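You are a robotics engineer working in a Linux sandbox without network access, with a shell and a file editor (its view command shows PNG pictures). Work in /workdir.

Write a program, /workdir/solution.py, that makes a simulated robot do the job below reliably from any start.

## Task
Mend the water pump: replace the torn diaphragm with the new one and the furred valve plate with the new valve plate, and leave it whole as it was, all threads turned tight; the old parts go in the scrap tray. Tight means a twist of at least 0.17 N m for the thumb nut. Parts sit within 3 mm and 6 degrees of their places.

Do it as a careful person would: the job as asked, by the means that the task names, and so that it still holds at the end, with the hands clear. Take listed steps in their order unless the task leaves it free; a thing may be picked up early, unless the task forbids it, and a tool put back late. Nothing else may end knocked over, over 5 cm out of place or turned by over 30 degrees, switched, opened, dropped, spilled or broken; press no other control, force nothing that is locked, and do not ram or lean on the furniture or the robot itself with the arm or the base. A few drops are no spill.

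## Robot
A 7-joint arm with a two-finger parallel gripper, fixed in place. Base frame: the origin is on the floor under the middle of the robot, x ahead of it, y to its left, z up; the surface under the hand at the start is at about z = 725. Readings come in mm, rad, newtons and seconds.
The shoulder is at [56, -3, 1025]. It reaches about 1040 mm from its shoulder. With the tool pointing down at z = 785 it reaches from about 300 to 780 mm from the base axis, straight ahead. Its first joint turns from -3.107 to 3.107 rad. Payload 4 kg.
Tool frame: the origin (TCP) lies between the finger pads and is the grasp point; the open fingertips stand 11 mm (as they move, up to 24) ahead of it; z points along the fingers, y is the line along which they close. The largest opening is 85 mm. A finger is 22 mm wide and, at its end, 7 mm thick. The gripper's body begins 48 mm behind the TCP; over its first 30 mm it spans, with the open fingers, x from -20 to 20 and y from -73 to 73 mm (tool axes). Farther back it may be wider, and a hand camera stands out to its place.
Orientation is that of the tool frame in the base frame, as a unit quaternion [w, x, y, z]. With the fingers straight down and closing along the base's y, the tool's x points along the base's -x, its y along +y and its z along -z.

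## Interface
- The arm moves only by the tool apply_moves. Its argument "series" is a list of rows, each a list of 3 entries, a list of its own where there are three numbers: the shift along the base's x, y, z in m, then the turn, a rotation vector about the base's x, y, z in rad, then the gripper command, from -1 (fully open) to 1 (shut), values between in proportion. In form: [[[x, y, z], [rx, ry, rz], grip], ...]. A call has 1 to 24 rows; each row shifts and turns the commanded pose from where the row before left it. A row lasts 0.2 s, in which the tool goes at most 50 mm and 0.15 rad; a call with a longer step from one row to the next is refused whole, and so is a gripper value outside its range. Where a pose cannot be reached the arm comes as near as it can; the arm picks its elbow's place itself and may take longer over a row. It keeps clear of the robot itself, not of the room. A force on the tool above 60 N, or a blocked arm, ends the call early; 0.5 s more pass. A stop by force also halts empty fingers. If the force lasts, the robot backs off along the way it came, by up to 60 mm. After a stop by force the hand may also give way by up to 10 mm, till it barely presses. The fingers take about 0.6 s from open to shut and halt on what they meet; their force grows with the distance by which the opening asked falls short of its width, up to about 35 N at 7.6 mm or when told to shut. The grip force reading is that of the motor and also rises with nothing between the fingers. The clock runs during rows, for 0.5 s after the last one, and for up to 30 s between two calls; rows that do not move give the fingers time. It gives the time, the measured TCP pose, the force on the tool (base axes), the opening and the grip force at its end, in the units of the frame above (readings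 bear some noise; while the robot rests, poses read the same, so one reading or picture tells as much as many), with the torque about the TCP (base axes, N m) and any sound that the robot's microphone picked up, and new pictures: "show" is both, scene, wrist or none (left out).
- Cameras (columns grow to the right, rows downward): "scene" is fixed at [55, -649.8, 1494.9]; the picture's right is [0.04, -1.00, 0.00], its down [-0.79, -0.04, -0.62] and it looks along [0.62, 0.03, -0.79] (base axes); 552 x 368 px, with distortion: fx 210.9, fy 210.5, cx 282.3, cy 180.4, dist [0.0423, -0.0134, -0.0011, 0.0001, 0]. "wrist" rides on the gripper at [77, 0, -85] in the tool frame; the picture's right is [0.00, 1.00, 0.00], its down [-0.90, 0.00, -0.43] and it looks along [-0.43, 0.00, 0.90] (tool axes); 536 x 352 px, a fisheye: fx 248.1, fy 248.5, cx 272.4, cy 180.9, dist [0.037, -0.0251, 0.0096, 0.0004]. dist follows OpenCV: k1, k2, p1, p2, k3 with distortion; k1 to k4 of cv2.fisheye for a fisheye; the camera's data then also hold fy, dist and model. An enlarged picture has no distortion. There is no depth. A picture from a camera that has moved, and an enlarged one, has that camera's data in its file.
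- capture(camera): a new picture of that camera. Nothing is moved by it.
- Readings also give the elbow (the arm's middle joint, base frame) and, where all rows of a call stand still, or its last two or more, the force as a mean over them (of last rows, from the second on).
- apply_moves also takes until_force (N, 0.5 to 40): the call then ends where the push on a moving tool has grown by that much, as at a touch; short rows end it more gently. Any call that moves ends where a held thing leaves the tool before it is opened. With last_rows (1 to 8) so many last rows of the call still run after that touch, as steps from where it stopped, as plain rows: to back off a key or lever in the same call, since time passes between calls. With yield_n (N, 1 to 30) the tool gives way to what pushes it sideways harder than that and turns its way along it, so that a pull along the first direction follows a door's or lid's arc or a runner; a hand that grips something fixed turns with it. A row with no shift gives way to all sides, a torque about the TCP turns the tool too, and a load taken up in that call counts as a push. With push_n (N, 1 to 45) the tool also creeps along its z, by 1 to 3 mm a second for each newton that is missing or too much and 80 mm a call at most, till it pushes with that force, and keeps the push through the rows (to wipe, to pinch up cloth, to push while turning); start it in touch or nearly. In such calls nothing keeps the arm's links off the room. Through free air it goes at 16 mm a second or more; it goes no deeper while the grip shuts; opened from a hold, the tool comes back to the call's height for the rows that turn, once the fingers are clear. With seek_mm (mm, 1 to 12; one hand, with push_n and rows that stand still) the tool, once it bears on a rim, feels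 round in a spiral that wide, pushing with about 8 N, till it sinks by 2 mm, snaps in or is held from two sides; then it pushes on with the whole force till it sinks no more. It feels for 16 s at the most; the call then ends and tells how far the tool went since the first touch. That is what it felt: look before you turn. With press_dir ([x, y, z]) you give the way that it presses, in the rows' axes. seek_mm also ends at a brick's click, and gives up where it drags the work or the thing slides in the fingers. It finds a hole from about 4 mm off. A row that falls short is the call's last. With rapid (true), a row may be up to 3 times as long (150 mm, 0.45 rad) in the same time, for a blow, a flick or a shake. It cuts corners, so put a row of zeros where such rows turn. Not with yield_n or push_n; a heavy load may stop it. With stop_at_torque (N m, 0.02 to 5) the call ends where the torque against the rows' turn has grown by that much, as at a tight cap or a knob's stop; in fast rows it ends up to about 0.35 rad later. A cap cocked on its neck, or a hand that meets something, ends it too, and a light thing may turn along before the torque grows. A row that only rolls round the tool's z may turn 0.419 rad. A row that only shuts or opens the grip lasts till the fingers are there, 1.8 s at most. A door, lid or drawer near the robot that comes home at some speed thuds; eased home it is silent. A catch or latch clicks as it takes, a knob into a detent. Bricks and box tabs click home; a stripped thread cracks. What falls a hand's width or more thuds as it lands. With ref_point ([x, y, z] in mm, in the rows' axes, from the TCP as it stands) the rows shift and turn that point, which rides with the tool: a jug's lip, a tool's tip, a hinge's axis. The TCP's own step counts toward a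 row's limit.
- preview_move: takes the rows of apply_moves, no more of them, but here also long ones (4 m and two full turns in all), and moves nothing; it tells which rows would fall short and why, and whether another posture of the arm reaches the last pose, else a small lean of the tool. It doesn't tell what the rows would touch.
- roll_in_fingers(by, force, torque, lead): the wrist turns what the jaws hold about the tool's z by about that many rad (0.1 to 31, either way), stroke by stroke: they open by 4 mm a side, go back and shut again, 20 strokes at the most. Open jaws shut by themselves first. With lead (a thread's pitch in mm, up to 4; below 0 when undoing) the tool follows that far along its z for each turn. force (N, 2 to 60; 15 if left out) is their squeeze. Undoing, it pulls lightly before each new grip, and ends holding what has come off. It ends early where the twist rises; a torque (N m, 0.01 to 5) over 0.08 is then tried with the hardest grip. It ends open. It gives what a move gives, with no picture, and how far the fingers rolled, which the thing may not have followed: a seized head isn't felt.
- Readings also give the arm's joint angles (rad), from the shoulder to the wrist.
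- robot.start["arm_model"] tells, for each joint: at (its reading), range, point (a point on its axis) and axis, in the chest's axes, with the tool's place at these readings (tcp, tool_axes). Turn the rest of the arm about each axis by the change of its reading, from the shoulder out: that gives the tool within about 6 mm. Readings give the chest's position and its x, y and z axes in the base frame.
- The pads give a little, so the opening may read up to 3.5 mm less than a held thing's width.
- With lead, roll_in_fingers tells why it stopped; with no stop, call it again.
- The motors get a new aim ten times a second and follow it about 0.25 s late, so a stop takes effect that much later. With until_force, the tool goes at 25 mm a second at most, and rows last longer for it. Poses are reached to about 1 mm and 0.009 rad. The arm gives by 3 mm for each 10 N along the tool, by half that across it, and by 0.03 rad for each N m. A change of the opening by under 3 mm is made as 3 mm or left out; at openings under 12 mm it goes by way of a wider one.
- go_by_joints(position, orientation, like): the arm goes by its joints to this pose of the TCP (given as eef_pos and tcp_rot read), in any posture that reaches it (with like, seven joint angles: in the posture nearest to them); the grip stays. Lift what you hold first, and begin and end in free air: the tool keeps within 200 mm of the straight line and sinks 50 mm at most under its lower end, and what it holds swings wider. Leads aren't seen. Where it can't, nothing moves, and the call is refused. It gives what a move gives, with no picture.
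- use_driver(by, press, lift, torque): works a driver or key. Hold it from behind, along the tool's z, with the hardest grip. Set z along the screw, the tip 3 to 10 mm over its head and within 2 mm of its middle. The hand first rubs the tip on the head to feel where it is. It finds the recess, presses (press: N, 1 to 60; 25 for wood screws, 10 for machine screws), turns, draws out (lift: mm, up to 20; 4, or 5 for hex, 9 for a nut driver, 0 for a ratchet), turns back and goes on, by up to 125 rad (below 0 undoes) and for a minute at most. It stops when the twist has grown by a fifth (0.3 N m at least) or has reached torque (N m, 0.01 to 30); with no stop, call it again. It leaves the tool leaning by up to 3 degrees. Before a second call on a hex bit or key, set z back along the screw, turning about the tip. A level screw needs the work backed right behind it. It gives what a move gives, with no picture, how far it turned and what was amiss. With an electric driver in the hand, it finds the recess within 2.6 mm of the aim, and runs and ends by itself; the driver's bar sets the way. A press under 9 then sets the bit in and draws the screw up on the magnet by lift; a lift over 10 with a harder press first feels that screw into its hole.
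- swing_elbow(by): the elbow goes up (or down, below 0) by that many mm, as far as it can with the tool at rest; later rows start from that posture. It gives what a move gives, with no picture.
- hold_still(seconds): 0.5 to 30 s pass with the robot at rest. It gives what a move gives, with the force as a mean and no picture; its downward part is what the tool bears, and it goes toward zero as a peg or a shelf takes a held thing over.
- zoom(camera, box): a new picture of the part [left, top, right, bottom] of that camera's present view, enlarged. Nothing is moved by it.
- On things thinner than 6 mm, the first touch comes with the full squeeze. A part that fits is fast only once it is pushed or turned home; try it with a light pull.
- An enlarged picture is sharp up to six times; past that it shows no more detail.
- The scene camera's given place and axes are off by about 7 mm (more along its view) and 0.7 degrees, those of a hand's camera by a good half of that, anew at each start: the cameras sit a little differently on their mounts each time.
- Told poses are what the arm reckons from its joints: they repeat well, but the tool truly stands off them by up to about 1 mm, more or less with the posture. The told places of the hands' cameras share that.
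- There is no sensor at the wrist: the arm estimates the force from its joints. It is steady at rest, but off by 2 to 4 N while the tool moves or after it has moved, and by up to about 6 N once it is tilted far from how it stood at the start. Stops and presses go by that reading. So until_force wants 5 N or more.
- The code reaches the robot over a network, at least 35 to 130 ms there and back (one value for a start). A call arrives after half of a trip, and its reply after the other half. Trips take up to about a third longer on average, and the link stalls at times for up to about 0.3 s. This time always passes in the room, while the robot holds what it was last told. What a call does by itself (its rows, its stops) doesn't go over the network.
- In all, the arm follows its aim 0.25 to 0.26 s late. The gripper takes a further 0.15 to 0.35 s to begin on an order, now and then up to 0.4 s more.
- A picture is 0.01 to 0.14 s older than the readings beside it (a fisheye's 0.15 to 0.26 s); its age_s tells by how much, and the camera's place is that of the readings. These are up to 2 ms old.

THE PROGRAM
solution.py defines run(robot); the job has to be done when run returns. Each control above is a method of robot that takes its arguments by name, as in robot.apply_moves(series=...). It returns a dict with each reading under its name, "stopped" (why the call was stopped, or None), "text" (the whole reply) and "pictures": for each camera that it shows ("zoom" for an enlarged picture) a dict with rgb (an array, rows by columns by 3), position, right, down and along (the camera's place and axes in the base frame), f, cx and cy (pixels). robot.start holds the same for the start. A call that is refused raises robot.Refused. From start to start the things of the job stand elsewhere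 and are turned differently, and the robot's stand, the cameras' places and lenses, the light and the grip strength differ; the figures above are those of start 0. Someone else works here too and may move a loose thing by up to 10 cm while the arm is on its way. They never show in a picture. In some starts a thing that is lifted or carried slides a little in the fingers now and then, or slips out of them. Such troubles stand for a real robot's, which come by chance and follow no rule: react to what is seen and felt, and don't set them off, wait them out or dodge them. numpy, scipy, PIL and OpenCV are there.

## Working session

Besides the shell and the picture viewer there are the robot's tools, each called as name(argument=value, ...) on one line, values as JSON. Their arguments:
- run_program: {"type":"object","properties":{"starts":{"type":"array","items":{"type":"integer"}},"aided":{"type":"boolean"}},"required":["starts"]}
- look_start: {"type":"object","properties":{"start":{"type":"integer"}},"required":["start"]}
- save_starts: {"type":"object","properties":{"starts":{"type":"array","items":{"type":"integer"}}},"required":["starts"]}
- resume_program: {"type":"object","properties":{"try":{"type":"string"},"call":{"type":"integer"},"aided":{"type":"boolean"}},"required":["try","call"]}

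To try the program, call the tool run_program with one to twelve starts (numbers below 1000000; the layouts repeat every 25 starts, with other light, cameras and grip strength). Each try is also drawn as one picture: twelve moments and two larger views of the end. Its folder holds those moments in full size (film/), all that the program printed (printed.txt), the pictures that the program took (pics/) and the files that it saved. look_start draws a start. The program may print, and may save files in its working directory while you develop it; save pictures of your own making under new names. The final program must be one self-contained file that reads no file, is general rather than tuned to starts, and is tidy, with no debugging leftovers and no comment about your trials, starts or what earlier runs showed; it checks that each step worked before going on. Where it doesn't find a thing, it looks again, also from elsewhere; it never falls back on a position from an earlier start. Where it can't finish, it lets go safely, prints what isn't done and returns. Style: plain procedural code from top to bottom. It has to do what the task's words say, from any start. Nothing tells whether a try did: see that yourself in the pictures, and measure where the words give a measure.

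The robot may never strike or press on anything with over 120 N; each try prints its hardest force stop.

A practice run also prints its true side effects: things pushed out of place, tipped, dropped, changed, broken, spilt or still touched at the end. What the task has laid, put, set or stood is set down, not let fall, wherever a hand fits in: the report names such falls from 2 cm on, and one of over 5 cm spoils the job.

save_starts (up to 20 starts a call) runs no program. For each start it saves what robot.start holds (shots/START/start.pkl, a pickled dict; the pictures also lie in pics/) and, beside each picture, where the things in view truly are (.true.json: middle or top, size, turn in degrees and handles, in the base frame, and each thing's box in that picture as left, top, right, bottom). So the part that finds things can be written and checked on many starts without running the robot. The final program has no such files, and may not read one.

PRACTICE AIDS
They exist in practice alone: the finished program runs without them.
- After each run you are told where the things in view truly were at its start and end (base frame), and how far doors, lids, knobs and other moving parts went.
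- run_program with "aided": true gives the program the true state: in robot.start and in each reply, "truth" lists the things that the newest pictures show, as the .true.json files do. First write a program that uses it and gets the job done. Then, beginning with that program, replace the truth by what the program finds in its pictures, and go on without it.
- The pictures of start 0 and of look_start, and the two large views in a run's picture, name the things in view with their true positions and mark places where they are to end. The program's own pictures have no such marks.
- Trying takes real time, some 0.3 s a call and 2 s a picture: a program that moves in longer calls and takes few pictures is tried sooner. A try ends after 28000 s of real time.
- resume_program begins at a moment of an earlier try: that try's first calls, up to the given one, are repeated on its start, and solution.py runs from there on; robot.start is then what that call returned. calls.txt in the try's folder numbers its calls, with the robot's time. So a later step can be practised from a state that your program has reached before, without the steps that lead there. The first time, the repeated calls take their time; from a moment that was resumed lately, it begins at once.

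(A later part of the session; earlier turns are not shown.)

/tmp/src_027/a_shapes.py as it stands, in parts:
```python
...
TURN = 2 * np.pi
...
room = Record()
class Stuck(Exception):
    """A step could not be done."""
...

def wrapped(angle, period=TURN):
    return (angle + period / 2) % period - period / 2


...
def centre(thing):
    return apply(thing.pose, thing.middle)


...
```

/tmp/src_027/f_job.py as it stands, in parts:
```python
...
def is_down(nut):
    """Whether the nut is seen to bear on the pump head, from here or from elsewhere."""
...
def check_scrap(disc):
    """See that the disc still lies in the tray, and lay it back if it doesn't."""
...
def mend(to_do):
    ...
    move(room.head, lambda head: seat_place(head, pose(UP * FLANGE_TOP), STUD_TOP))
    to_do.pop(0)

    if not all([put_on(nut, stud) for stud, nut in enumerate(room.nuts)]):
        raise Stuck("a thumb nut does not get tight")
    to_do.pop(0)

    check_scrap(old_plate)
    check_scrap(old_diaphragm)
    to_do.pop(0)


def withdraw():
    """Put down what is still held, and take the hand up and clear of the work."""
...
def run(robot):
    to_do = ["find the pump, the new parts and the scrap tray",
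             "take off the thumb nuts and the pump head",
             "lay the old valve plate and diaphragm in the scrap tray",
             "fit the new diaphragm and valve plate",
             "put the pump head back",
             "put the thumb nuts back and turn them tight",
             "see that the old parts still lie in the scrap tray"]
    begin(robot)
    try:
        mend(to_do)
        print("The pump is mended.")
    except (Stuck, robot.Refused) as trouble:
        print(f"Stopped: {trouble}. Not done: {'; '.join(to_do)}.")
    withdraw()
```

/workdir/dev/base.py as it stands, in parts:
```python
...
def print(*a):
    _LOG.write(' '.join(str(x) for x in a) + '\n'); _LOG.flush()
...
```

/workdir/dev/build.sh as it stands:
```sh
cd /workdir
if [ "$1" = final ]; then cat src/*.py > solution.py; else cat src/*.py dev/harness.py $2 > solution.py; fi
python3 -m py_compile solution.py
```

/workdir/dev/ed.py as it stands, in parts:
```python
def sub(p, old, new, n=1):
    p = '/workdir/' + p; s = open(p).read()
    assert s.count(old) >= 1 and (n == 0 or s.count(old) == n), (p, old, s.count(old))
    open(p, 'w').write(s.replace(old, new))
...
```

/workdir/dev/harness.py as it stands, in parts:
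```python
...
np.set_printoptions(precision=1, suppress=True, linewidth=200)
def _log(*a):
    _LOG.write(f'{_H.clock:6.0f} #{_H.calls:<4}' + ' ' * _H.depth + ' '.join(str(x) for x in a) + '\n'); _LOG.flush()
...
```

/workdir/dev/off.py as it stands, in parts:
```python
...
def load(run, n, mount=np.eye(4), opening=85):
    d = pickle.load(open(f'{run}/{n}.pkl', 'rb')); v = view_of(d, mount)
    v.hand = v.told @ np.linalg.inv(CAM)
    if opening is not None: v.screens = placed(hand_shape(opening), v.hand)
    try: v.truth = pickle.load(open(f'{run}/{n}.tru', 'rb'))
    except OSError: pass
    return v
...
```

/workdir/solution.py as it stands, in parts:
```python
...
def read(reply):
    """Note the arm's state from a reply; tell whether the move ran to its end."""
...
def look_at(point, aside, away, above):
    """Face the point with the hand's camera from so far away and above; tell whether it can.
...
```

View /workdir/pics/verify_028.png

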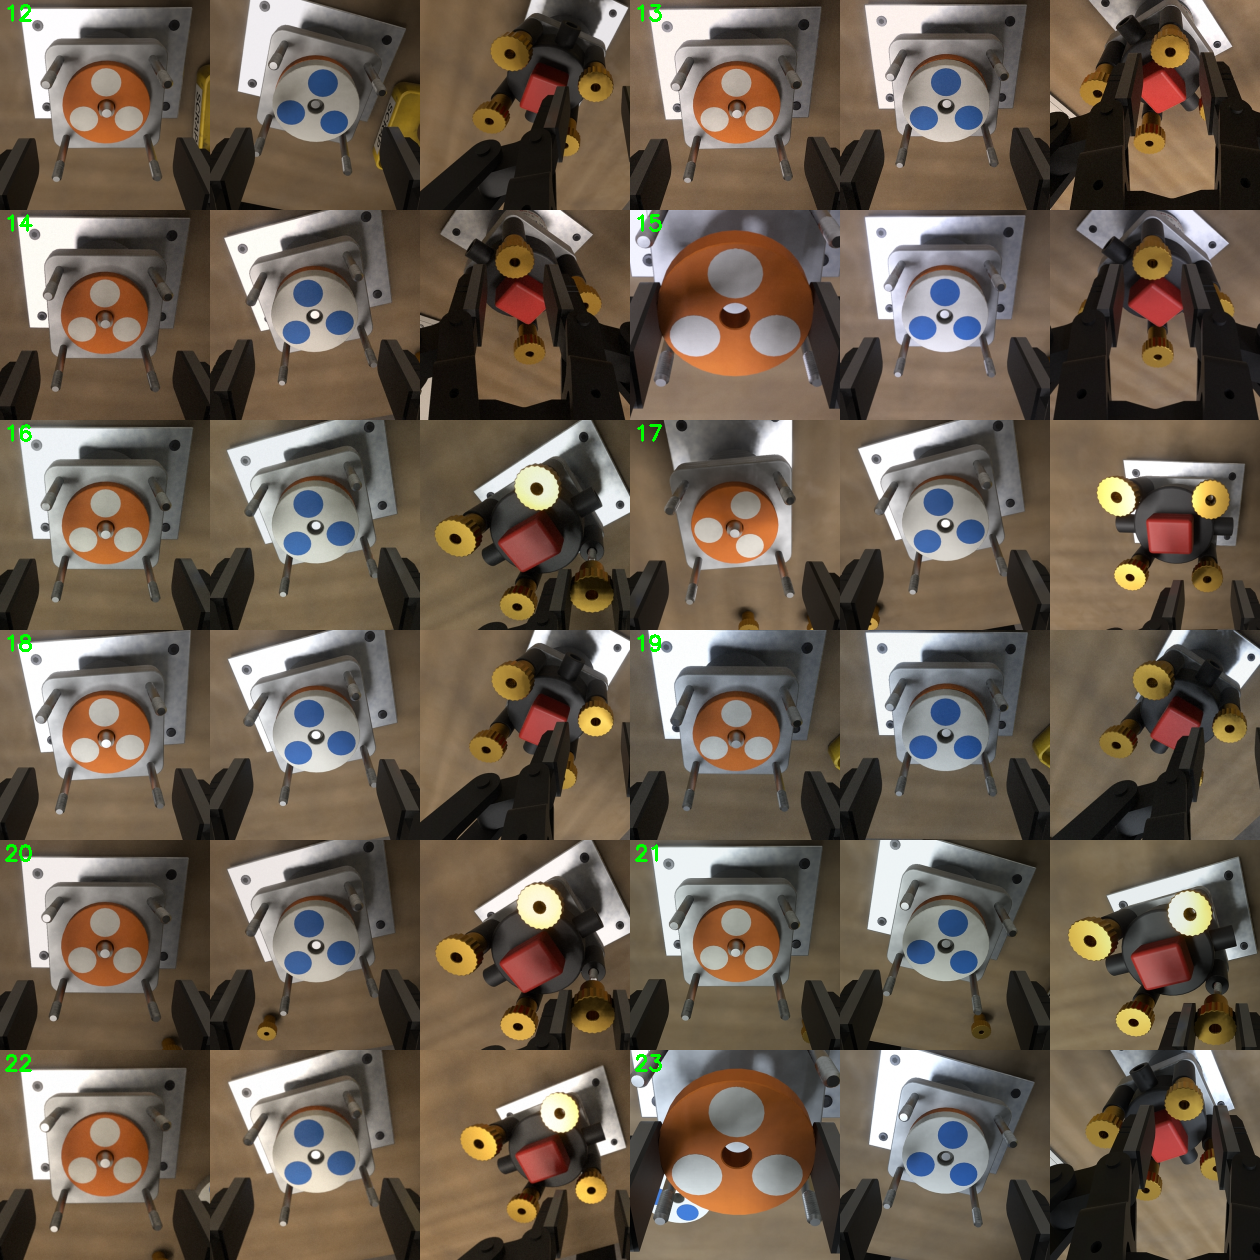

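```bash
cd /workdir && cp solution.py /tmp/solution_028.py && cat > /tmp/e.py <<'EOF'
exec(open('/workdir/dev/ed.py').read())
w = '''def wrapped(angle, period=TURN):
    return (angle + period / 2) % period - period / 2
'''
sub('src/a_shapes.py', w + '\n\n', '')
sub('dev/harness.py', 'def _log(*a):', w + 'def _log(*a):')
sub('src/f_job.py', '''    check_scrap(old_diaphragm)
''', '''    check_scrap(old_diaphragm)
    look_at(centre(room.head), np.pi, 110, 190)
    if not all(is_down(nut) for nut in room.nuts):
        raise Stuck("a thumb nut is not seen to bear on the pump head")
''')
sub('src/f_job.py', '"see that the old parts still lie in the scrap tray"', '"see that the old parts still lie in the scrap tray and that the pump is whole"')
EOF
python3 /tmp/e.py && sh dev/build.sh final && awk 'length > 100' solution.py; diff /tmp/solution_028.py solution.py; python3 - <<'EOF'
import re
s = open('/workdir/solution.py').read()
print([s[:m.start()].count('\n') for m in re.finditer(r'[^\n]\n\n# ---|\n\n\n\n', s)])
EOF
md5sum solution.py
```

```text
78,81d77
< def wrapped(angle, period=TURN):
<     return (angle + period / 2) % period - period / 2
< 
< 
1837a1834,1836
>     look_at(centre(room.head), np.pi, 110, 190)
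>     if not all(is_down(nut) for nut in room.nuts):
>         raise Stuck("a thumb nut is not seen to bear on the pump head")
1863c1862
<              "see that the old parts still lie in the scrap tray"]
---
>              "see that the old parts still lie in the scrap tray and that the pump is whole"]
[]
ba5df3d2eb54c5f3e38a3bdbf7b715da  solution.py
```

run_program(starts=[24,312,413,514,615,716,817,918,1019,1120,1221,1323])

```text
start 24: the program ran to its end; ended at 1302 s after 801 calls; force stops 0; side effects: none; picture: runs/029_start24/film.png
truly, at the start (base frame, mm): new diaphragm middle [304.0, -649.0, 730.0], turned 45.0 degrees; new valve plate middle [99.0, -523.0, 731.0], turned 32.0 degrees; pump head middle [258.0, -499.0, 832.0], turned -135.0 degrees; thumb nut middle [258.0, -456.0, 852.0], turned -135.0 degrees; thumb nut middle [301.0, -499.0, 852.0], turned -135.0 degrees; thumb nut middle [216.0, -499.0, 852.0], turned -135.0 degrees; thumb nut middle [258.0, -541.0, 852.0], turned -135.0 degrees; scrap top [46.0, -711.0, 729.0], turned -135.0 degrees; pump motor middle [258.0, -499.0, 788.0], turned -135.0 degrees
truly, at the end (base frame, mm): new diaphragm middle [257.0, -499.0, 812.0], turned 103.0 degrees; new valve plate middle [257.0, -499.0, 823.0], turned 106.0 degrees; pump head middle [418.0, -256.0, 750.0], turned 60.0 degrees; thumb nut middle [385.0, -373.0, 737.0], turned 10.0 degrees; thumb nut middle [456.0, -456.0, 737.0], turned 42.0 degrees; thumb nut middle [468.0, -372.0, 737.0], turned 47.0 degrees; thumb nut middle [430.0, -536.0, 737.0], turned -17.0 degrees; torn diaphragm middle [58.0, -723.0, 734.0], turned 172.0 degrees; furred valve plate middle [11.0, -676.0, 735.0], turned -150.0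 degrees; scrap top [46.0, -711.0, 729.0], turned -135.0 degrees; red pipe middle [568.0, -112.0, 763.0], turned -135.0 degrees; red pipe middle [606.0, -151.0, 763.0], turned -135.0 degrees; pressure gauge middle [650.0, -194.0, 753.0], turned -135.0 degrees; blue pipe middle [614.0, -66.0, 763.0], turned -135.0 degrees; parts board middle [629.0, -127.0, 735.0], turned -135.0 degrees; blue pipe middle [653.0, -104.0, 763.0], turned -135.0 degrees
Stopped: the pump head could not be brought to its place. Not done: put the pump head back; put the thumb nuts back and turn them tight; see that the old parts still lie in the scrap tray and that the pump is whole.

start 312: the program ran to its end; ended at 1519 s after 636 calls; force stops 0; side effects: none; picture: runs/029_start312/film.png
truly, at the start (base frame, mm): new diaphragm middle [320.0, -583.0, 730.0], turned 72.0 degrees; new valve plate middle [418.0, -507.0, 731.0], turned 71.0 degrees; pump head middle [364.0, -392.0, 832.0], turned -135.0 degrees; thumb nut middle [364.0, -350.0, 852.0], turned -135.0 degrees; thumb nut middle [407.0, -392.0, 852.0], turned -135.0 degrees; thumb nut middle [322.0, -392.0, 852.0], turned -135.0 degrees; thumb nut middle [364.0, -435.0, 852.0], turned -135.0 degrees; scrap top [204.0, -494.0, 729.0], turned 141.0 degrees; scrap tray middle [204.0, -494.0, 739.0], turned 141.0 degrees; pump motor middle [364.0, -392.0, 788.0], turned -135.0 degrees
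truly, at the end (base frame, mm): pump head middle [364.0, -389.0, 832.0], turned -138.0 degrees; thumb nut middle [366.0, -347.0, 852.0], turned -86.0 degrees; thumb nut middle [406.0, -391.0, 852.0], turned 5.0 degrees; thumb nut middle [322.0, -387.0, 852.0], turned -46.0 degrees; thumb nut middle [362.0, -432.0, 852.0], turned 5.0 degrees; torn diaphragm middle [173.0, -533.0, 734.0], turned 171.0 degrees; furred valve plate middle [214.0, -480.0, 735.0], turned -159.0 degrees; scrap top [204.0, -494.0, 729.0], turned 141.0 degrees; pump motor middle [364.0, -389.0, 788.0], turned -138.0 degrees; scrap tray middle [204.0, -494.0, 739.0], turned 141.0 degrees
The pump is mended.

start 413: the program ran to its end; ended at 1340 s after 832 calls; force stops 0; side effects: none; picture: runs/029_start413/film.png
truly, at the start (base frame, mm): new diaphragm middle [196.0, -688.0, 730.0], turned 35.0 degrees; new valve plate middle [132.0, -612.0, 731.0], turned -174.0 degrees; pump head middle [258.0, -499.0, 832.0], turned -135.0 degrees; thumb nut middle [258.0, -456.0, 852.0], turned -135.0 degrees; thumb nut middle [301.0, -499.0, 852.0], turned -135.0 degrees; thumb nut middle [216.0, -499.0, 852.0], turned -135.0 degrees; thumb nut middle [258.0, -541.0, 852.0], turned -135.0 degrees; scrap top [46.0, -711.0, 729.0], turned -135.0 degrees
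truly, at the end (base frame, mm): new diaphragm middle [258.0, -498.0, 812.0], turned 105.0 degrees; new valve plate middle [257.0, -498.0, 823.0], turned -135.0 degrees; pump head middle [510.0, -349.0, 750.0], turned 45.0 degrees; thumb nut middle [393.0, -381.0, 737.0], turned 6.0 degrees; thumb nut middle [455.0, -457.0, 737.0], turned 48.0 degrees; thumb nut middle [383.0, -297.0, 737.0], turned 42.0 degrees; thumb nut middle [81.0, -475.0, 737.0], turned -44.0 degrees; torn diaphragm middle [81.0, -746.0, 734.0], turned -150.0 degrees; furred valve plate middle [34.0, -699.0, 735.0], turned -165.0 degrees; scrap top [46.0, -711.0, 729.0], turned -135.0 degrees; pressure gauge middle [650.0, -194.0, 753.0], turned -135.0 degrees; red pipe middle [606.0, -151.0, 763.0], turned -135.0 degrees; red pipe middle [568.0, -112.0, 763.0], turned -135.0 degrees; parts board middle [629.0, -127.0, 735.0], turned -135.0 degrees; blue pipe middle [653.0, -104.0, 763.0], turned -135.0 degrees; end stop middle [692.0, -144.0, 750.0], turned -135.0 degrees
Stopped: the pump head could not be brought to its place. Not done: put the pump head back; put the thumb nuts back and turn them tight; see that the old parts still lie in the scrap tray and that the pump is whole.

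start 514: the program ran to its end; ended at 1365 s after 520 calls; force stops 0; side effects: none; picture: runs/029_start514/film.png
truly, at the start (base frame, mm): new diaphragm middle [96.0, -534.0, 730.0], turned 17.0 degrees; new valve plate middle [220.0, -597.0, 731.0], turned -11.0 degrees; pump head middle [293.0, -463.0, 832.0], turned -135.0 degrees; thumb nut middle [293.0, -421.0, 852.0], turned -135.0 degrees; thumb nut middle [336.0, -463.0, 852.0], turned -135.0 degrees; thumb nut middle [251.0, -463.0, 852.0], turned -135.0 degrees; thumb nut middle [293.0, -506.0, 852.0], turned -135.0 degrees; scrap top [81.0, -675.0, 729.0], turned -135.0 degrees; pump motor middle [293.0, -463.0, 788.0], turned -135.0 degrees; red pipe middle [641.0, -115.0, 763.0], turned -135.0 degrees; red pipe middle [603.0, -77.0, 763.0], turned -135.0 degrees; pressure gauge middle [685.0, -159.0, 753.0], turned -135.0 degrees; parts board middle [665.0, -92.0, 735.0], turned -135.0 degrees
truly, at the end (base frame, mm): pump head middle [294.0, -463.0, 832.0], turned -135.0 degrees; thumb nut middle [294.0, -420.0, 852.0], turned -28.0 degrees; thumb nut middle [336.0, -463.0, 852.0], turned 5.0 degrees; thumb nut middle [251.0, -462.0, 852.0], turned -23.0 degrees; thumb nut middle [293.0, -505.0, 852.0], turned -64.0 degrees; torn diaphragm middle [117.0, -711.0, 734.0], turned -150.0 degrees; furred valve plate middle [70.0, -664.0, 735.0], turned -165.0 degrees; scrap top [81.0, -675.0, 729.0], turned -135.0 degrees; pump motor middle [294.0, -462.0, 788.0], turned -136.0 degrees
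The pump is mended.

start 615: the program ran to its end; ended at 1339 s after 538 calls; force stops 0; side effects: none; picture: runs/029_start615/film.png
truly, at the start (base frame, mm): new diaphragm middle [200.0, -533.0, 730.0], turned -106.0 degrees; new valve plate middle [427.0, -494.0, 731.0], turned -21.0 degrees; pump head middle [329.0, -428.0, 832.0], turned -135.0 degrees; thumb nut middle [329.0, -385.0, 852.0], turned -135.0 degrees; thumb nut middle [371.0, -428.0, 852.0], turned -135.0 degrees; thumb nut middle [286.0, -428.0, 852.0], turned -135.0 degrees; thumb nut middle [329.0, -470.0, 852.0], turned -135.0 degrees; scrap top [117.0, -640.0, 729.0], turned -135.0 degrees; pump motor middle [329.0, -428.0, 788.0], turned -135.0 degrees; red pipe middle [639.0, -42.0, 763.0], turned -135.0 degrees; red pipe middle [677.0, -80.0, 763.0], turned -135.0 degrees
truly, at the end (base frame, mm): pump head middle [328.0, -426.0, 832.0], turned -136.0 degrees; thumb nut middle [328.0, -384.0, 852.0], turned -75.0 degrees; thumb nut middle [370.0, -427.0, 852.0], turned -3.0 degrees; thumb nut middle [285.0, -425.0, 852.0], turned -62.0 degrees; thumb nut middle [326.0, -469.0, 852.0], turned -8.0 degrees; torn diaphragm middle [153.0, -676.0, 734.0], turned -135.0 degrees; furred valve plate middle [105.0, -629.0, 735.0], turned -165.0 degrees; scrap top [117.0, -640.0, 729.0], turned -135.0 degrees; pump motor middle [327.0, -426.0, 788.0], turned -136.0 degrees
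The pump is mended.

start 716: the program ran to its end; ended at 1421 s after 567 calls; force stops 0; side effects: none; picture: runs/029_start716/film.png
truly, at the start (base frame, mm): new diaphragm middle [112.0, -468.0, 730.0], turned 31.0 degrees; new valve plate middle [254.0, -584.0, 731.0], turned 137.0 degrees; pump head middle [258.0, -428.0, 832.0], turned -135.0 degrees; thumb nut middle [258.0, -385.0, 852.0], turned -135.0 degrees; thumb nut middle [301.0, -428.0, 852.0], turned -135.0 degrees; thumb nut middle [216.0, -428.0, 852.0], turned -135.0 degrees; thumb nut middle [258.0, -470.0, 852.0], turned -135.0 degrees; scrap top [46.0, -640.0, 729.0], turned -135.0 degrees; pump motor middle [258.0, -428.0, 788.0], turned -135.0 degrees; leaflet middle [333.0, -740.0, 858.0], turned -132.0 degrees
truly, at the end (base frame, mm): pump head middle [257.0, -425.0, 832.0], turned -136.0 degrees; thumb nut middle [258.0, -383.0, 852.0], turned -57.0 degrees; thumb nut middle [299.0, -426.0, 852.0], turned -51.0 degrees; thumb nut middle [215.0, -424.0, 852.0], turned -75.0 degrees; thumb nut middle [256.0, -468.0, 852.0], turned -15.0 degrees; torn diaphragm middle [11.0, -605.0, 734.0], turned -165.0 degrees; furred valve plate middle [57.0, -653.0, 735.0], turned -165.0 degrees; scrap top [46.0, -641.0, 729.0], turned -135.0 degrees; pump motor middle [257.0, -425.0, 788.0], turned -136.0 degrees
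The pump is mended.

start 817: the program ran to its end; ended at 1391 s after 526 calls; force stops 0; side effects: none; picture: runs/029_start817/film.png
truly, at the start (base frame, mm): new diaphragm middle [382.0, -343.0, 730.0], turned -148.0 degrees; new valve plate middle [386.0, -634.0, 731.0], turned 9.0 degrees; pump head middle [435.0, -463.0, 832.0], turned -135.0 degrees; thumb nut middle [435.0, -421.0, 852.0], turned -135.0 degrees; thumb nut middle [477.0, -463.0, 852.0], turned -135.0 degrees; thumb nut middle [392.0, -463.0, 852.0], turned -135.0 degrees; thumb nut middle [435.0, -506.0, 852.0], turned -135.0 degrees; scrap top [222.0, -584.0, 729.0], turned -31.0 degrees; pump motor middle [435.0, -463.0, 788.0], turned -135.0 degrees; scrap tray middle [222.0, -584.0, 739.0], turned -31.0 degrees
truly, at the end (base frame, mm): pump head middle [435.0, -463.0, 832.0], turned -137.0 degrees; thumb nut middle [436.0, -420.0, 852.0], turned 5.0 degrees; thumb nut middle [478.0, -464.0, 852.0], turned -52.0 degrees; thumb nut middle [393.0, -462.0, 852.0], turned -55.0 degrees; thumb nut middle [434.0, -505.0, 852.0], turned -44.0 degrees; torn diaphragm middle [248.0, -542.0, 734.0], turned 179.0 degrees; furred valve plate middle [213.0, -600.0, 735.0], turned -166.0 degrees; scrap top [222.0, -584.0, 729.0], turned -31.0 degrees; pump motor middle [435.0, -463.0, 788.0], turned -136.0 degrees; scrap tray middle [222.0, -584.0, 739.0], turned -31.0 degrees
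The pump is mended.

start 918: the program ran to its end; ended at 1400 s after 529 calls; force stops 0; side effects: none; picture: runs/029_start918/film.png
truly, at the start (base frame, mm): new diaphragm middle [277.0, -641.0, 730.0], turned 13.0 degrees; new valve plate middle [134.0, -501.0, 731.0], turned 11.0 degrees; pump head middle [329.0, -499.0, 832.0], turned -135.0 degrees; thumb nut middle [329.0, -456.0, 852.0], turned -135.0 degrees; thumb nut middle [371.0, -499.0, 852.0], turned -135.0 degrees; thumb nut middle [286.0, -499.0, 852.0], turned -135.0 degrees; thumb nut middle [329.0, -541.0, 852.0], turned -135.0 degrees; scrap top [117.0, -711.0, 729.0], turned -135.0 degrees
truly, at the end (base frame, mm): pump head middle [330.0, -497.0, 832.0], turned -136.0 degrees; thumb nut middle [331.0, -455.0, 852.0], turned 6.0 degrees; thumb nut middle [373.0, -498.0, 852.0], turned -45.0 degrees; thumb nut middle [288.0, -496.0, 852.0], turned 6.0 degrees; thumb nut middle [329.0, -539.0, 852.0], turned -39.0 degrees; torn diaphragm middle [152.0, -746.0, 734.0], turned -165.0 degrees; furred valve plate middle [105.0, -699.0, 735.0], turned -165.0 degrees; scrap top [117.0, -711.0, 729.0], turned -135.0 degrees; pump motor middle [330.0, -497.0, 788.0], turned -136.0 degrees
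The pump is mended.

start 1019: the program ran to its end; ended at 1338 s after 526 calls; force stops 0; side effects: none; picture: runs/029_start1019/film.png
truly, at the start (base frame, mm): new diaphragm middle [284.0, -244.0, 730.0], turned -33.0 degrees; new valve plate middle [315.0, -648.0, 731.0], turned -16.0 degrees; pump head middle [400.0, -357.0, 832.0], turned -135.0 degrees; thumb nut middle [400.0, -315.0, 852.0], turned -135.0 degrees; thumb nut middle [442.0, -357.0, 852.0], turned -135.0 degrees; thumb nut middle [357.0, -357.0, 852.0], turned -135.0 degrees; thumb nut middle [400.0, -400.0, 852.0], turned -135.0 degrees; scrap top [201.0, -444.0, 729.0], turned -80.0 degrees; pump motor middle [400.0, -357.0, 788.0], turned -135.0 degrees; red pipe middle [709.0, 29.0, 763.0], turned -135.0 degrees; red pipe middle [747.0, -9.0, 763.0], turned -135.0 degrees; brass inlet cap middle [686.0, 127.0, 732.0], turned -135.0 degrees; blue pipe middle [756.0, 76.0, 763.0], turned -135.0 degrees; pressure gauge middle [791.0, -53.0, 753.0], turned -135.0 degrees
truly, at the end (base frame, mm): pump head middle [399.0, -357.0, 832.0], turned -136.0 degrees; thumb nut middle [400.0, -315.0, 852.0], turned -69.0 degrees; thumb nut middle [442.0, -358.0, 852.0], turned -3.0 degrees; thumb nut middle [357.0, -356.0, 852.0], turned -53.0 degrees; thumb nut middle [399.0, -399.0, 852.0], turned 5.0 degrees; torn diaphragm middle [152.0, -453.0, 734.0], turned -110.0 degrees; furred valve plate middle [217.0, -442.0, 735.0], turned -155.0 degrees; scrap top [201.0, -444.0, 729.0], turned -80.0 degrees; pump motor middle [400.0, -357.0, 788.0], turned -136.0 degrees; scrap tray middle [201.0, -444.0, 739.0], turned -80.0 degrees
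The pump is mended.

start 1120: the program ran to its end; ended at 1402 s after 518 calls; force stops 0; side effects: none; picture: runs/029_start1120/film.png
truly, at the start (base frame, mm): new diaphragm middle [213.0, -703.0, 730.0], turned 163.0 degrees; new valve plate middle [78.0, -586.0, 731.0], turned -41.0 degrees; pump head middle [329.0, -569.0, 832.0], turned -135.0 degrees; thumb nut middle [329.0, -527.0, 852.0], turned -135.0 degrees; thumb nut middle [371.0, -569.0, 852.0], turned -135.0 degrees; thumb nut middle [286.0, -569.0, 852.0], turned -135.0 degrees; thumb nut middle [329.0, -612.0, 852.0], turned -135.0 degrees; scrap top [117.0, -781.0, 729.0], turned -135.0 degrees; pump motor middle [329.0, -569.0, 788.0], turned -135.0 degrees
truly, at the end (base frame, mm): pump head middle [330.0, -569.0, 832.0], turned -135.0 degrees; thumb nut middle [329.0, -526.0, 852.0], turned -48.0 degrees; thumb nut middle [372.0, -569.0, 852.0], turned -8.0 degrees; thumb nut middle [287.0, -569.0, 852.0], turned -37.0 degrees; thumb nut middle [329.0, -611.0, 852.0], turned -30.0 degrees; torn diaphragm middle [129.0, -794.0, 734.0], turned -180.0 degrees; furred valve plate middle [82.0, -747.0, 735.0], turned -165.0 degrees; scrap top [117.0, -781.0, 729.0], turned -135.0 degrees; pump motor middle [329.0, -569.0, 788.0], turned -135.0 degrees; leaflet middle [472.0, -776.0, 858.0], turned -142.0 degrees
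The pump is mended.

start 1221: the program ran to its end; ended at 1455 s after 546 calls; force stops 0; side effects: none; picture: runs/029_start1221/film.png
truly, at the start (base frame, mm): new diaphragm middle [302.0, -604.0, 730.0], turned -26.0 degrees; new valve plate middle [460.0, -569.0, 731.0], turned -64.0 degrees; pump head middle [364.0, -463.0, 832.0], turned -135.0 degrees; thumb nut middle [364.0, -421.0, 852.0], turned -135.0 degrees; thumb nut middle [407.0, -463.0, 852.0], turned -135.0 degrees; thumb nut middle [322.0, -463.0, 852.0], turned -135.0 degrees; thumb nut middle [364.0, -506.0, 852.0], turned -135.0 degrees; scrap top [122.0, -569.0, 729.0], turned 135.0 degrees; scrap tray middle [122.0, -569.0, 739.0], turned 135.0 degrees
truly, at the end (base frame, mm): pump head middle [365.0, -462.0, 832.0], turned -135.0 degrees; thumb nut middle [365.0, -420.0, 852.0], turned -12.0 degrees; thumb nut middle [407.0, -462.0, 852.0], turned -67.0 degrees; thumb nut middle [322.0, -462.0, 852.0], turned 3.0 degrees; thumb nut middle [365.0, -505.0, 852.0], turned -51.0 degrees; torn diaphragm middle [157.0, -533.0, 734.0], turned 130.0 degrees; furred valve plate middle [110.0, -582.0, 735.0], turned -164.0 degrees; scrap top [122.0, -569.0, 729.0], turned 135.0 degrees; pump motor middle [365.0, -462.0, 788.0], turned -135.0 degrees; scrap tray middle [122.0, -569.0, 739.0], turned 135.0 degrees
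The pump is mended.

start 1323: the program ran to its end; ended at 1361 s after 534 calls; force stops 0; side effects: none; picture: runs/029_start1323/film.png
truly, at the start (base frame, mm): new diaphragm middle [162.0, -488.0, 730.0], turned 99.0 degrees; new valve plate middle [275.0, -366.0, 731.0], turned -172.0 degrees; pump head middle [329.0, -499.0, 832.0], turned -135.0 degrees; thumb nut middle [329.0, -456.0, 852.0], turned -135.0 degrees; thumb nut middle [371.0, -499.0, 852.0], turned -135.0 degrees; thumb nut middle [286.0, -499.0, 852.0], turned -135.0 degrees; thumb nut middle [329.0, -541.0, 852.0], turned -135.0 degrees; scrap top [245.0, -719.0, 729.0], turned 115.0 degrees; pump motor middle [329.0, -499.0, 788.0], turned -135.0 degrees; red pipe middle [639.0, -112.0, 763.0], turned -135.0 degrees
truly, at the end (base frame, mm): pump head middle [330.0, -497.0, 832.0], turned -135.0 degrees; thumb nut middle [330.0, -455.0, 852.0], turned -3.0 degrees; thumb nut middle [373.0, -498.0, 852.0], turned -49.0 degrees; thumb nut middle [288.0, -497.0, 852.0], turned 0.0 degrees; thumb nut middle [330.0, -540.0, 852.0], turned -27.0 degrees; torn diaphragm middle [199.0, -742.0, 734.0], turned 145.0 degrees; furred valve plate middle [260.0, -714.0, 735.0], turned -170.0 degrees; scrap top [245.0, -719.0, 729.0], turned 115.0 degrees; pump motor middle [330.0, -498.0, 788.0], turned -135.0 degrees
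The pump is mended.
```

```bash
cd /workdir && sh dev/build.sh dev && python3 - <<'EOF'
import glob, cv2, json, numpy as np
rows = []
for run in ('029_start24', '029_start413'):
    fs = sorted(glob.glob(f'/workdir/runs/{run}/pics/*.png'), key=lambda f: int(f.split('/')[-1].split('_')[0]))
    t = []
    for f in fs[-14:]:
        im = cv2.resize(cv2.imread(f), (190, 190), interpolation=cv2.INTER_AREA); cv2.putText(im, f.split('/')[-1][:8], (3, 16), 0, 0.5, (0, 255, 0), 1); t.append(im)
    rows += [np.hstack(t[:7]), np.hstack(t[7:])]
cv2.imwrite('/workdir/pics/f029.png', np.vstack(rows))
EOF
```

```text
(no output)
```

View /workdir/pics/f029.png

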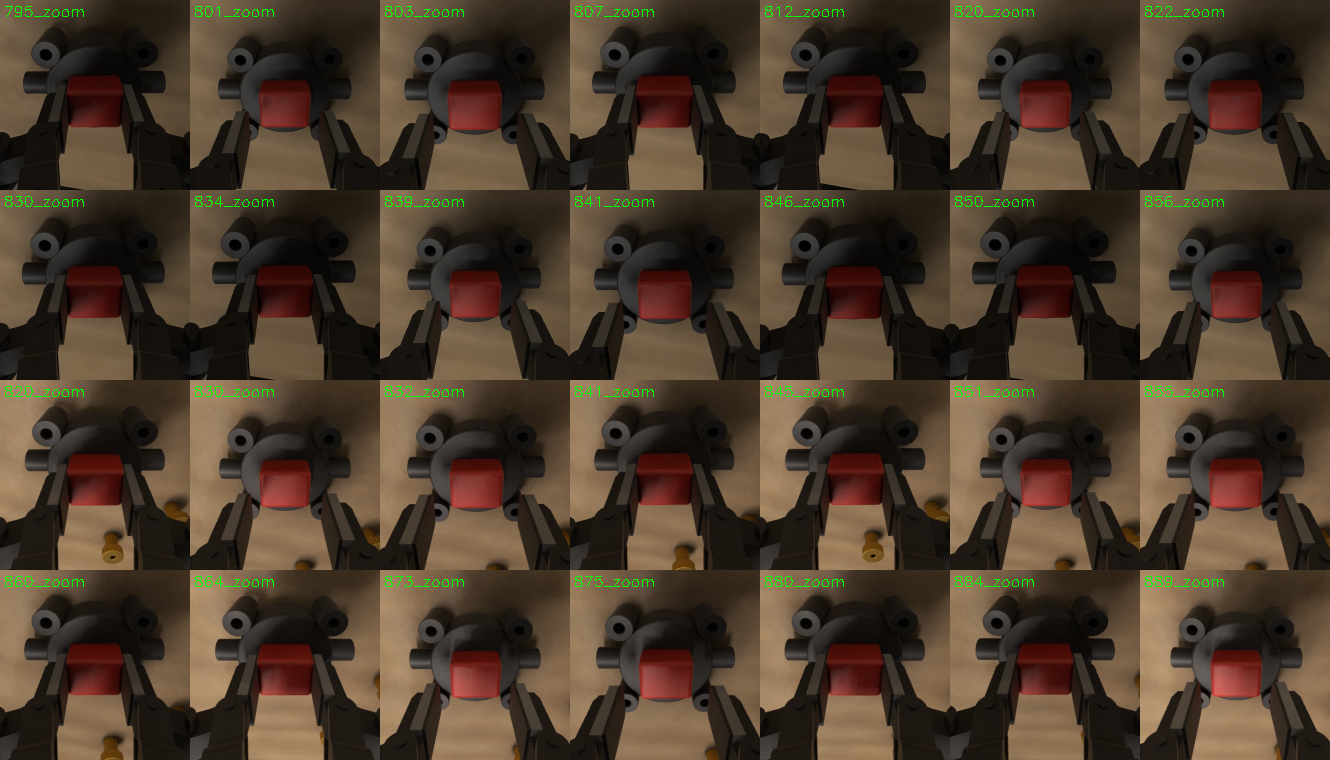

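run_program(starts=[24,413], aided=true)

```text
start 24: the program ran to its end; ended at 1345 s after 532 calls; force stops 0; side effects: none; picture: runs/030_start24/film.png
truly, at the start (base frame, mm): new diaphragm middle [304.0, -649.0, 730.0], turned 45.0 degrees; new valve plate middle [99.0, -523.0, 731.0], turned 32.0 degrees; pump head middle [258.0, -499.0, 832.0], turned -135.0 degrees; thumb nut middle [258.0, -456.0, 852.0], turned -135.0 degrees; thumb nut middle [301.0, -499.0, 852.0], turned -135.0 degrees; thumb nut middle [216.0, -499.0, 852.0], turned -135.0 degrees; thumb nut middle [258.0, -541.0, 852.0], turned -135.0 degrees; scrap top [46.0, -711.0, 729.0], turned -135.0 degrees; pump motor middle [258.0, -499.0, 788.0], turned -135.0 degrees
truly, at the end (base frame, mm): pump head middle [258.0, -498.0, 832.0], turned -135.0 degrees; thumb nut middle [258.0, -455.0, 852.0], turned -31.0 degrees; thumb nut middle [300.0, -498.0, 852.0], turned 9.0 degrees; thumb nut middle [215.0, -498.0, 852.0], turned -7.0 degrees; thumb nut middle [258.0, -540.0, 852.0], turned -59.0 degrees; torn diaphragm middle [81.0, -747.0, 734.0], turned -150.0 degrees; furred valve plate middle [34.0, -700.0, 735.0], turned -165.0 degrees; scrap top [46.0, -711.0, 729.0], turned -135.0 degrees; pump motor middle [258.0, -498.0, 788.0], turned -135.0 degrees
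The pump is mended.

start 413: the program ran to its end; ended at 1346 s after 525 calls; force stops 0; side effects: none; picture: runs/030_start413/film.png
truly, at the start (base frame, mm): new diaphragm middle [196.0, -688.0, 730.0], turned 35.0 degrees; new valve plate middle [132.0, -612.0, 731.0], turned -174.0 degrees; pump head middle [258.0, -499.0, 832.0], turned -135.0 degrees; thumb nut middle [258.0, -456.0, 852.0], turned -135.0 degrees; thumb nut middle [301.0, -499.0, 852.0], turned -135.0 degrees; thumb nut middle [216.0, -499.0, 852.0], turned -135.0 degrees; thumb nut middle [258.0, -541.0, 852.0], turned -135.0 degrees; scrap top [46.0, -711.0, 729.0], turned -135.0 degrees
truly, at the end (base frame, mm): pump head middle [258.0, -498.0, 832.0], turned -136.0 degrees; thumb nut middle [259.0, -455.0, 852.0], turned -34.0 degrees; thumb nut middle [301.0, -498.0, 852.0], turned 10.0 degrees; thumb nut middle [216.0, -497.0, 852.0], turned -7.0 degrees; thumb nut middle [258.0, -540.0, 852.0], turned -38.0 degrees; torn diaphragm middle [82.0, -746.0, 734.0], turned -150.0 degrees; furred valve plate middle [34.0, -699.0, 735.0], turned -165.0 degrees; scrap top [46.0, -711.0, 729.0], turned -135.0 degrees; pump motor middle [258.0, -497.0, 788.0], turned -136.0 degrees
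The pump is mended.
```

```bash
cd /workdir && python3 - <<'EOF'
import glob, cv2, json, numpy as np
rows = []
for run in ('029_start24', '029_start413'):
    fs = sorted(glob.glob(f'/workdir/runs/{run}/pics/*.png'), key=lambda f: int(f.split('/')[-1].split('_')[0]))
    calls = [l.split() for l in open(f'/workdir/runs/{run}/calls.txt')]
    pc = [c for c in calls if c[-1] in ('zoom', 'capture')]
    fs = fs[-len(pc):]; t = []
    print(run)
    for f, c in zip(fs, pc):
        if 545 < float(c[1]) < 625 and len(t) < 14:
            j = json.load(open(f[:-3] + 'json')); print(' ', c[0], c[1], j['position'], round(np.degrees(np.arctan2(j['right'][1], j['right'][0]))))
            im = cv2.resize(cv2.imread(f), (190, 190), interpolation=cv2.INTER_AREA); cv2.putText(im, c[0], (3, 16), 0, 0.5, (0, 255, 0), 1); t.append(im)
    t += [0 * t[0]] * (14 - len(t))
    rows += [np.hstack(t[:7]), np.hstack(t[7:])]
cv2.imwrite('/workdir/pics/f029b.png', np.vstack(rows))
EOF
grep -h -A12 -m1 '> move pump head' runs/030_start24/log.txt | cut -c1-200
```

```text
029_start24
  196 563.5 [261.0, -438.4, 975.8] -37
  199 569.3 [527.4, -419.1, 863.1] -128
  208 578.4 [529.1, -420.6, 871.6] -128
  211 582.9 [312.8, -552.5, 976.9] -134
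  217 589.0 [312.7, -551.6, 947.9] -134
  221 595.7 [234.2, -441.5, 1075.5] -158
  222 596.0 [234.2, -441.7, 1075.4] -158
029_start413
  199 564.5 [264.7, -439.5, 975.2] -40
  202 570.3 [442.8, -347.2, 862.6] -130
  207 576.2 [442.5, -348.8, 870.4] -131
  210 580.4 [312.5, -553.4, 976.3] -135
  219 589.3 [312.6, -552.4, 948.7] -135
  223 595.2 [235.1, -442.2, 1074.8] -158
  224 595.4 [235.2, -442.2, 1074.8] -158
   574 #204 > move pump head 
   574 #204  - plan pump head slope0 lean 0>0 roll 0.4>0.1 goal[ 417.7 -256.3  725.5] 0s
   574 #204  > pick pump head 
   578 #207   - refresh pump head = True at[ 256.8 -499.6  831.8] tilt0 err[-1.2 -0.6 -0.2] dyaw0.3 truetilt0  q0.76@207 
   587 #216   - take_hold pump head = True at[ 256.8 -499.6  831.8] tilt0 err[-0.2 -0.6 -0.2] dyaw0.3 truetilt0 hand[ 256.8 -499.5  864.6] lean0 j7=-0.09/0.42 w=33.9 q0.68@216 q0.67@216 
   590 #217   - lift pump head = True at[ 256.3 -499.5  880.4] tilt0 err[-0.7 -0.5  0.4] dyaw0.4 truetilt0 hand[ 256.5 -499.9  912.9] lean0 j7=-0.05/0.42 w=33.9  8s
   590 #217  < pick pump head  = True at[ 256.3 -499.5  880.4] tilt0 err[-0.7 -0.5  0.4] dyaw0.4 truetilt0   21s
   590 #217  > bring pump head 
   595 #220   - check_hold pump head = True at[ 417.8 -256.1  768.2] tilt0 err[-0.2 -0.1  0.2] dyaw-0.2 truetilt0  q0.68@220 
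   599 #222   - lower pump head   = True at[ 418.  -256.4  749.9] tilt0 err[ 0.  -0.4 -0.1] dyaw-0.2 truetilt0 hand[ 418.2 -256.7  782.5] lean0 j7=-0.63/0.10 w=33.9 F[-0.8,0.8,0.2]z782.5 
   599 #222  < bring pump head  = True at[ 418.  -256.4  749.9] tilt0 err[ 0.  -0.4 -0.1] dyaw-0.2 truetilt0   11s
   599 #222  > release pump head 
   602 #225   - refresh pump head  = True at[ 418.1 -256.8  749.5] tilt0 err[ 0.1 -0.8 -0.5] dyaw-0.2 truetilt0  q0.72@225 
```

View /workdir/pics/f029b.png

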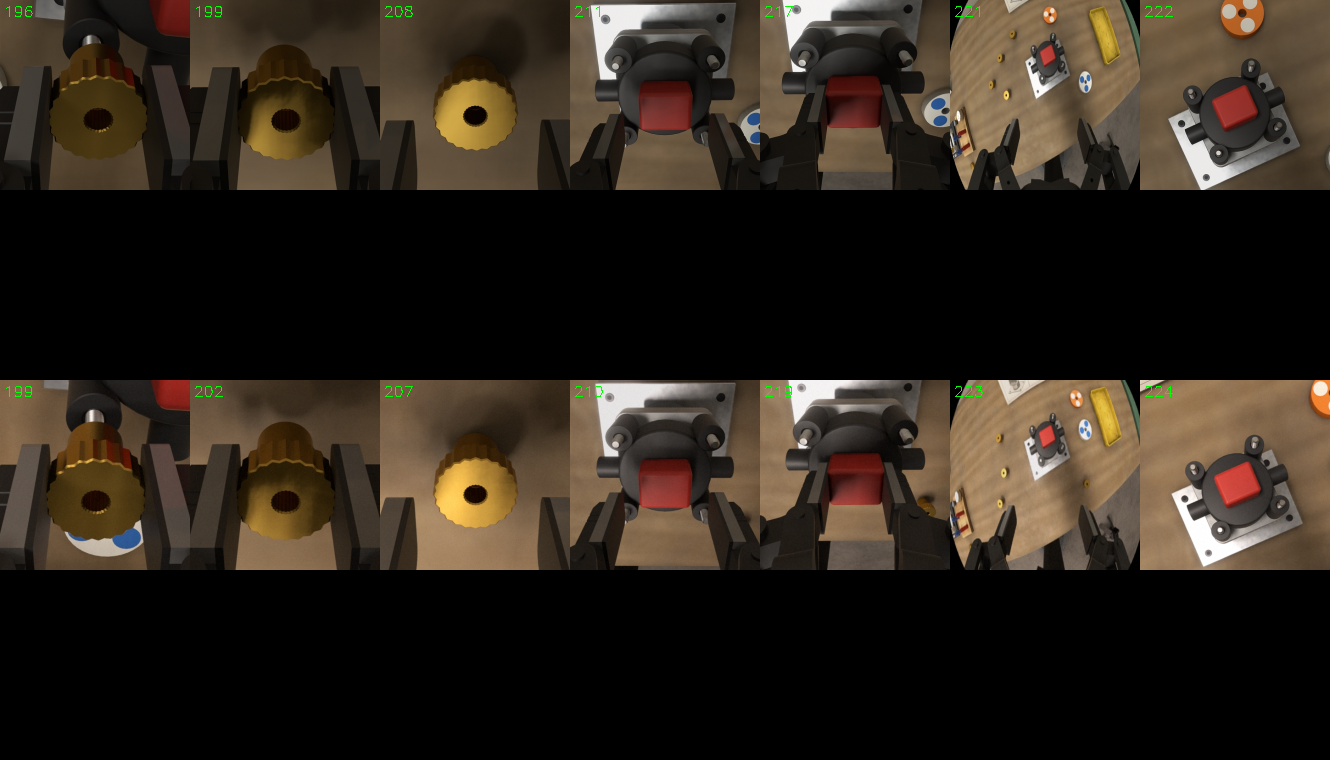

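```bash
cd /workdir && ls && wc -l src/* && sed -n 205,250p runs/029_start24/calls.txt | cut -c1-260
```

```text
__pycache__
dev
pics
runs
shots
solution.py
src
start0
  317 src/a_shapes.py
  179 src/b_fit.py
  179 src/c_move.py
  453 src/d_see.py
  454 src/e_handle.py
  287 src/f_job.py
 1869 total
205 575.7 s apply_moves
206 576.9 s apply_moves
207 578.4 s apply_moves
208 578.4 s zoom
209 580.2 s apply_moves
210 582.8 s apply_moves
211 582.9 s zoom
212 585.4 s apply_moves
213 586.2 s apply_moves
214 587.0 s apply_moves
215 587.7 s apply_moves
216 588.9 s apply_moves
217 589.0 s zoom
218 592.4 s apply_moves
219 593.6 s apply_moves
220 595.6 s apply_moves
221 595.7 s capture
222 596.0 s zoom
223 626.9 s apply_moves
224 629.7 s apply_moves
225 629.8 s zoom
226 635.6 s apply_moves
227 638.4 s apply_moves
228 638.4 s zoom
229 641.1 s apply_moves
230 641.9 s apply_moves
231 642.6 s apply_moves
232 643.4 s apply_moves
233 644.3 s apply_moves
234 646.0 s apply_moves
235 646.1 s zoom
236 649.5 s apply_moves
237 650.5 s apply_moves
238 655.9 s apply_moves
239 658.0 s apply_moves
240 658.1 s zoom
241 659.2 s apply_moves
242 660.0 s apply_moves
243 660.8 s apply_moves
244 661.5 s apply_moves
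245 663.8 s apply_moves
246 665.0 s apply_moves
247 666.3 s apply_moves
248 666.4 s zoom
249 668.5 s apply_moves
250 671.0 s apply_moves
```

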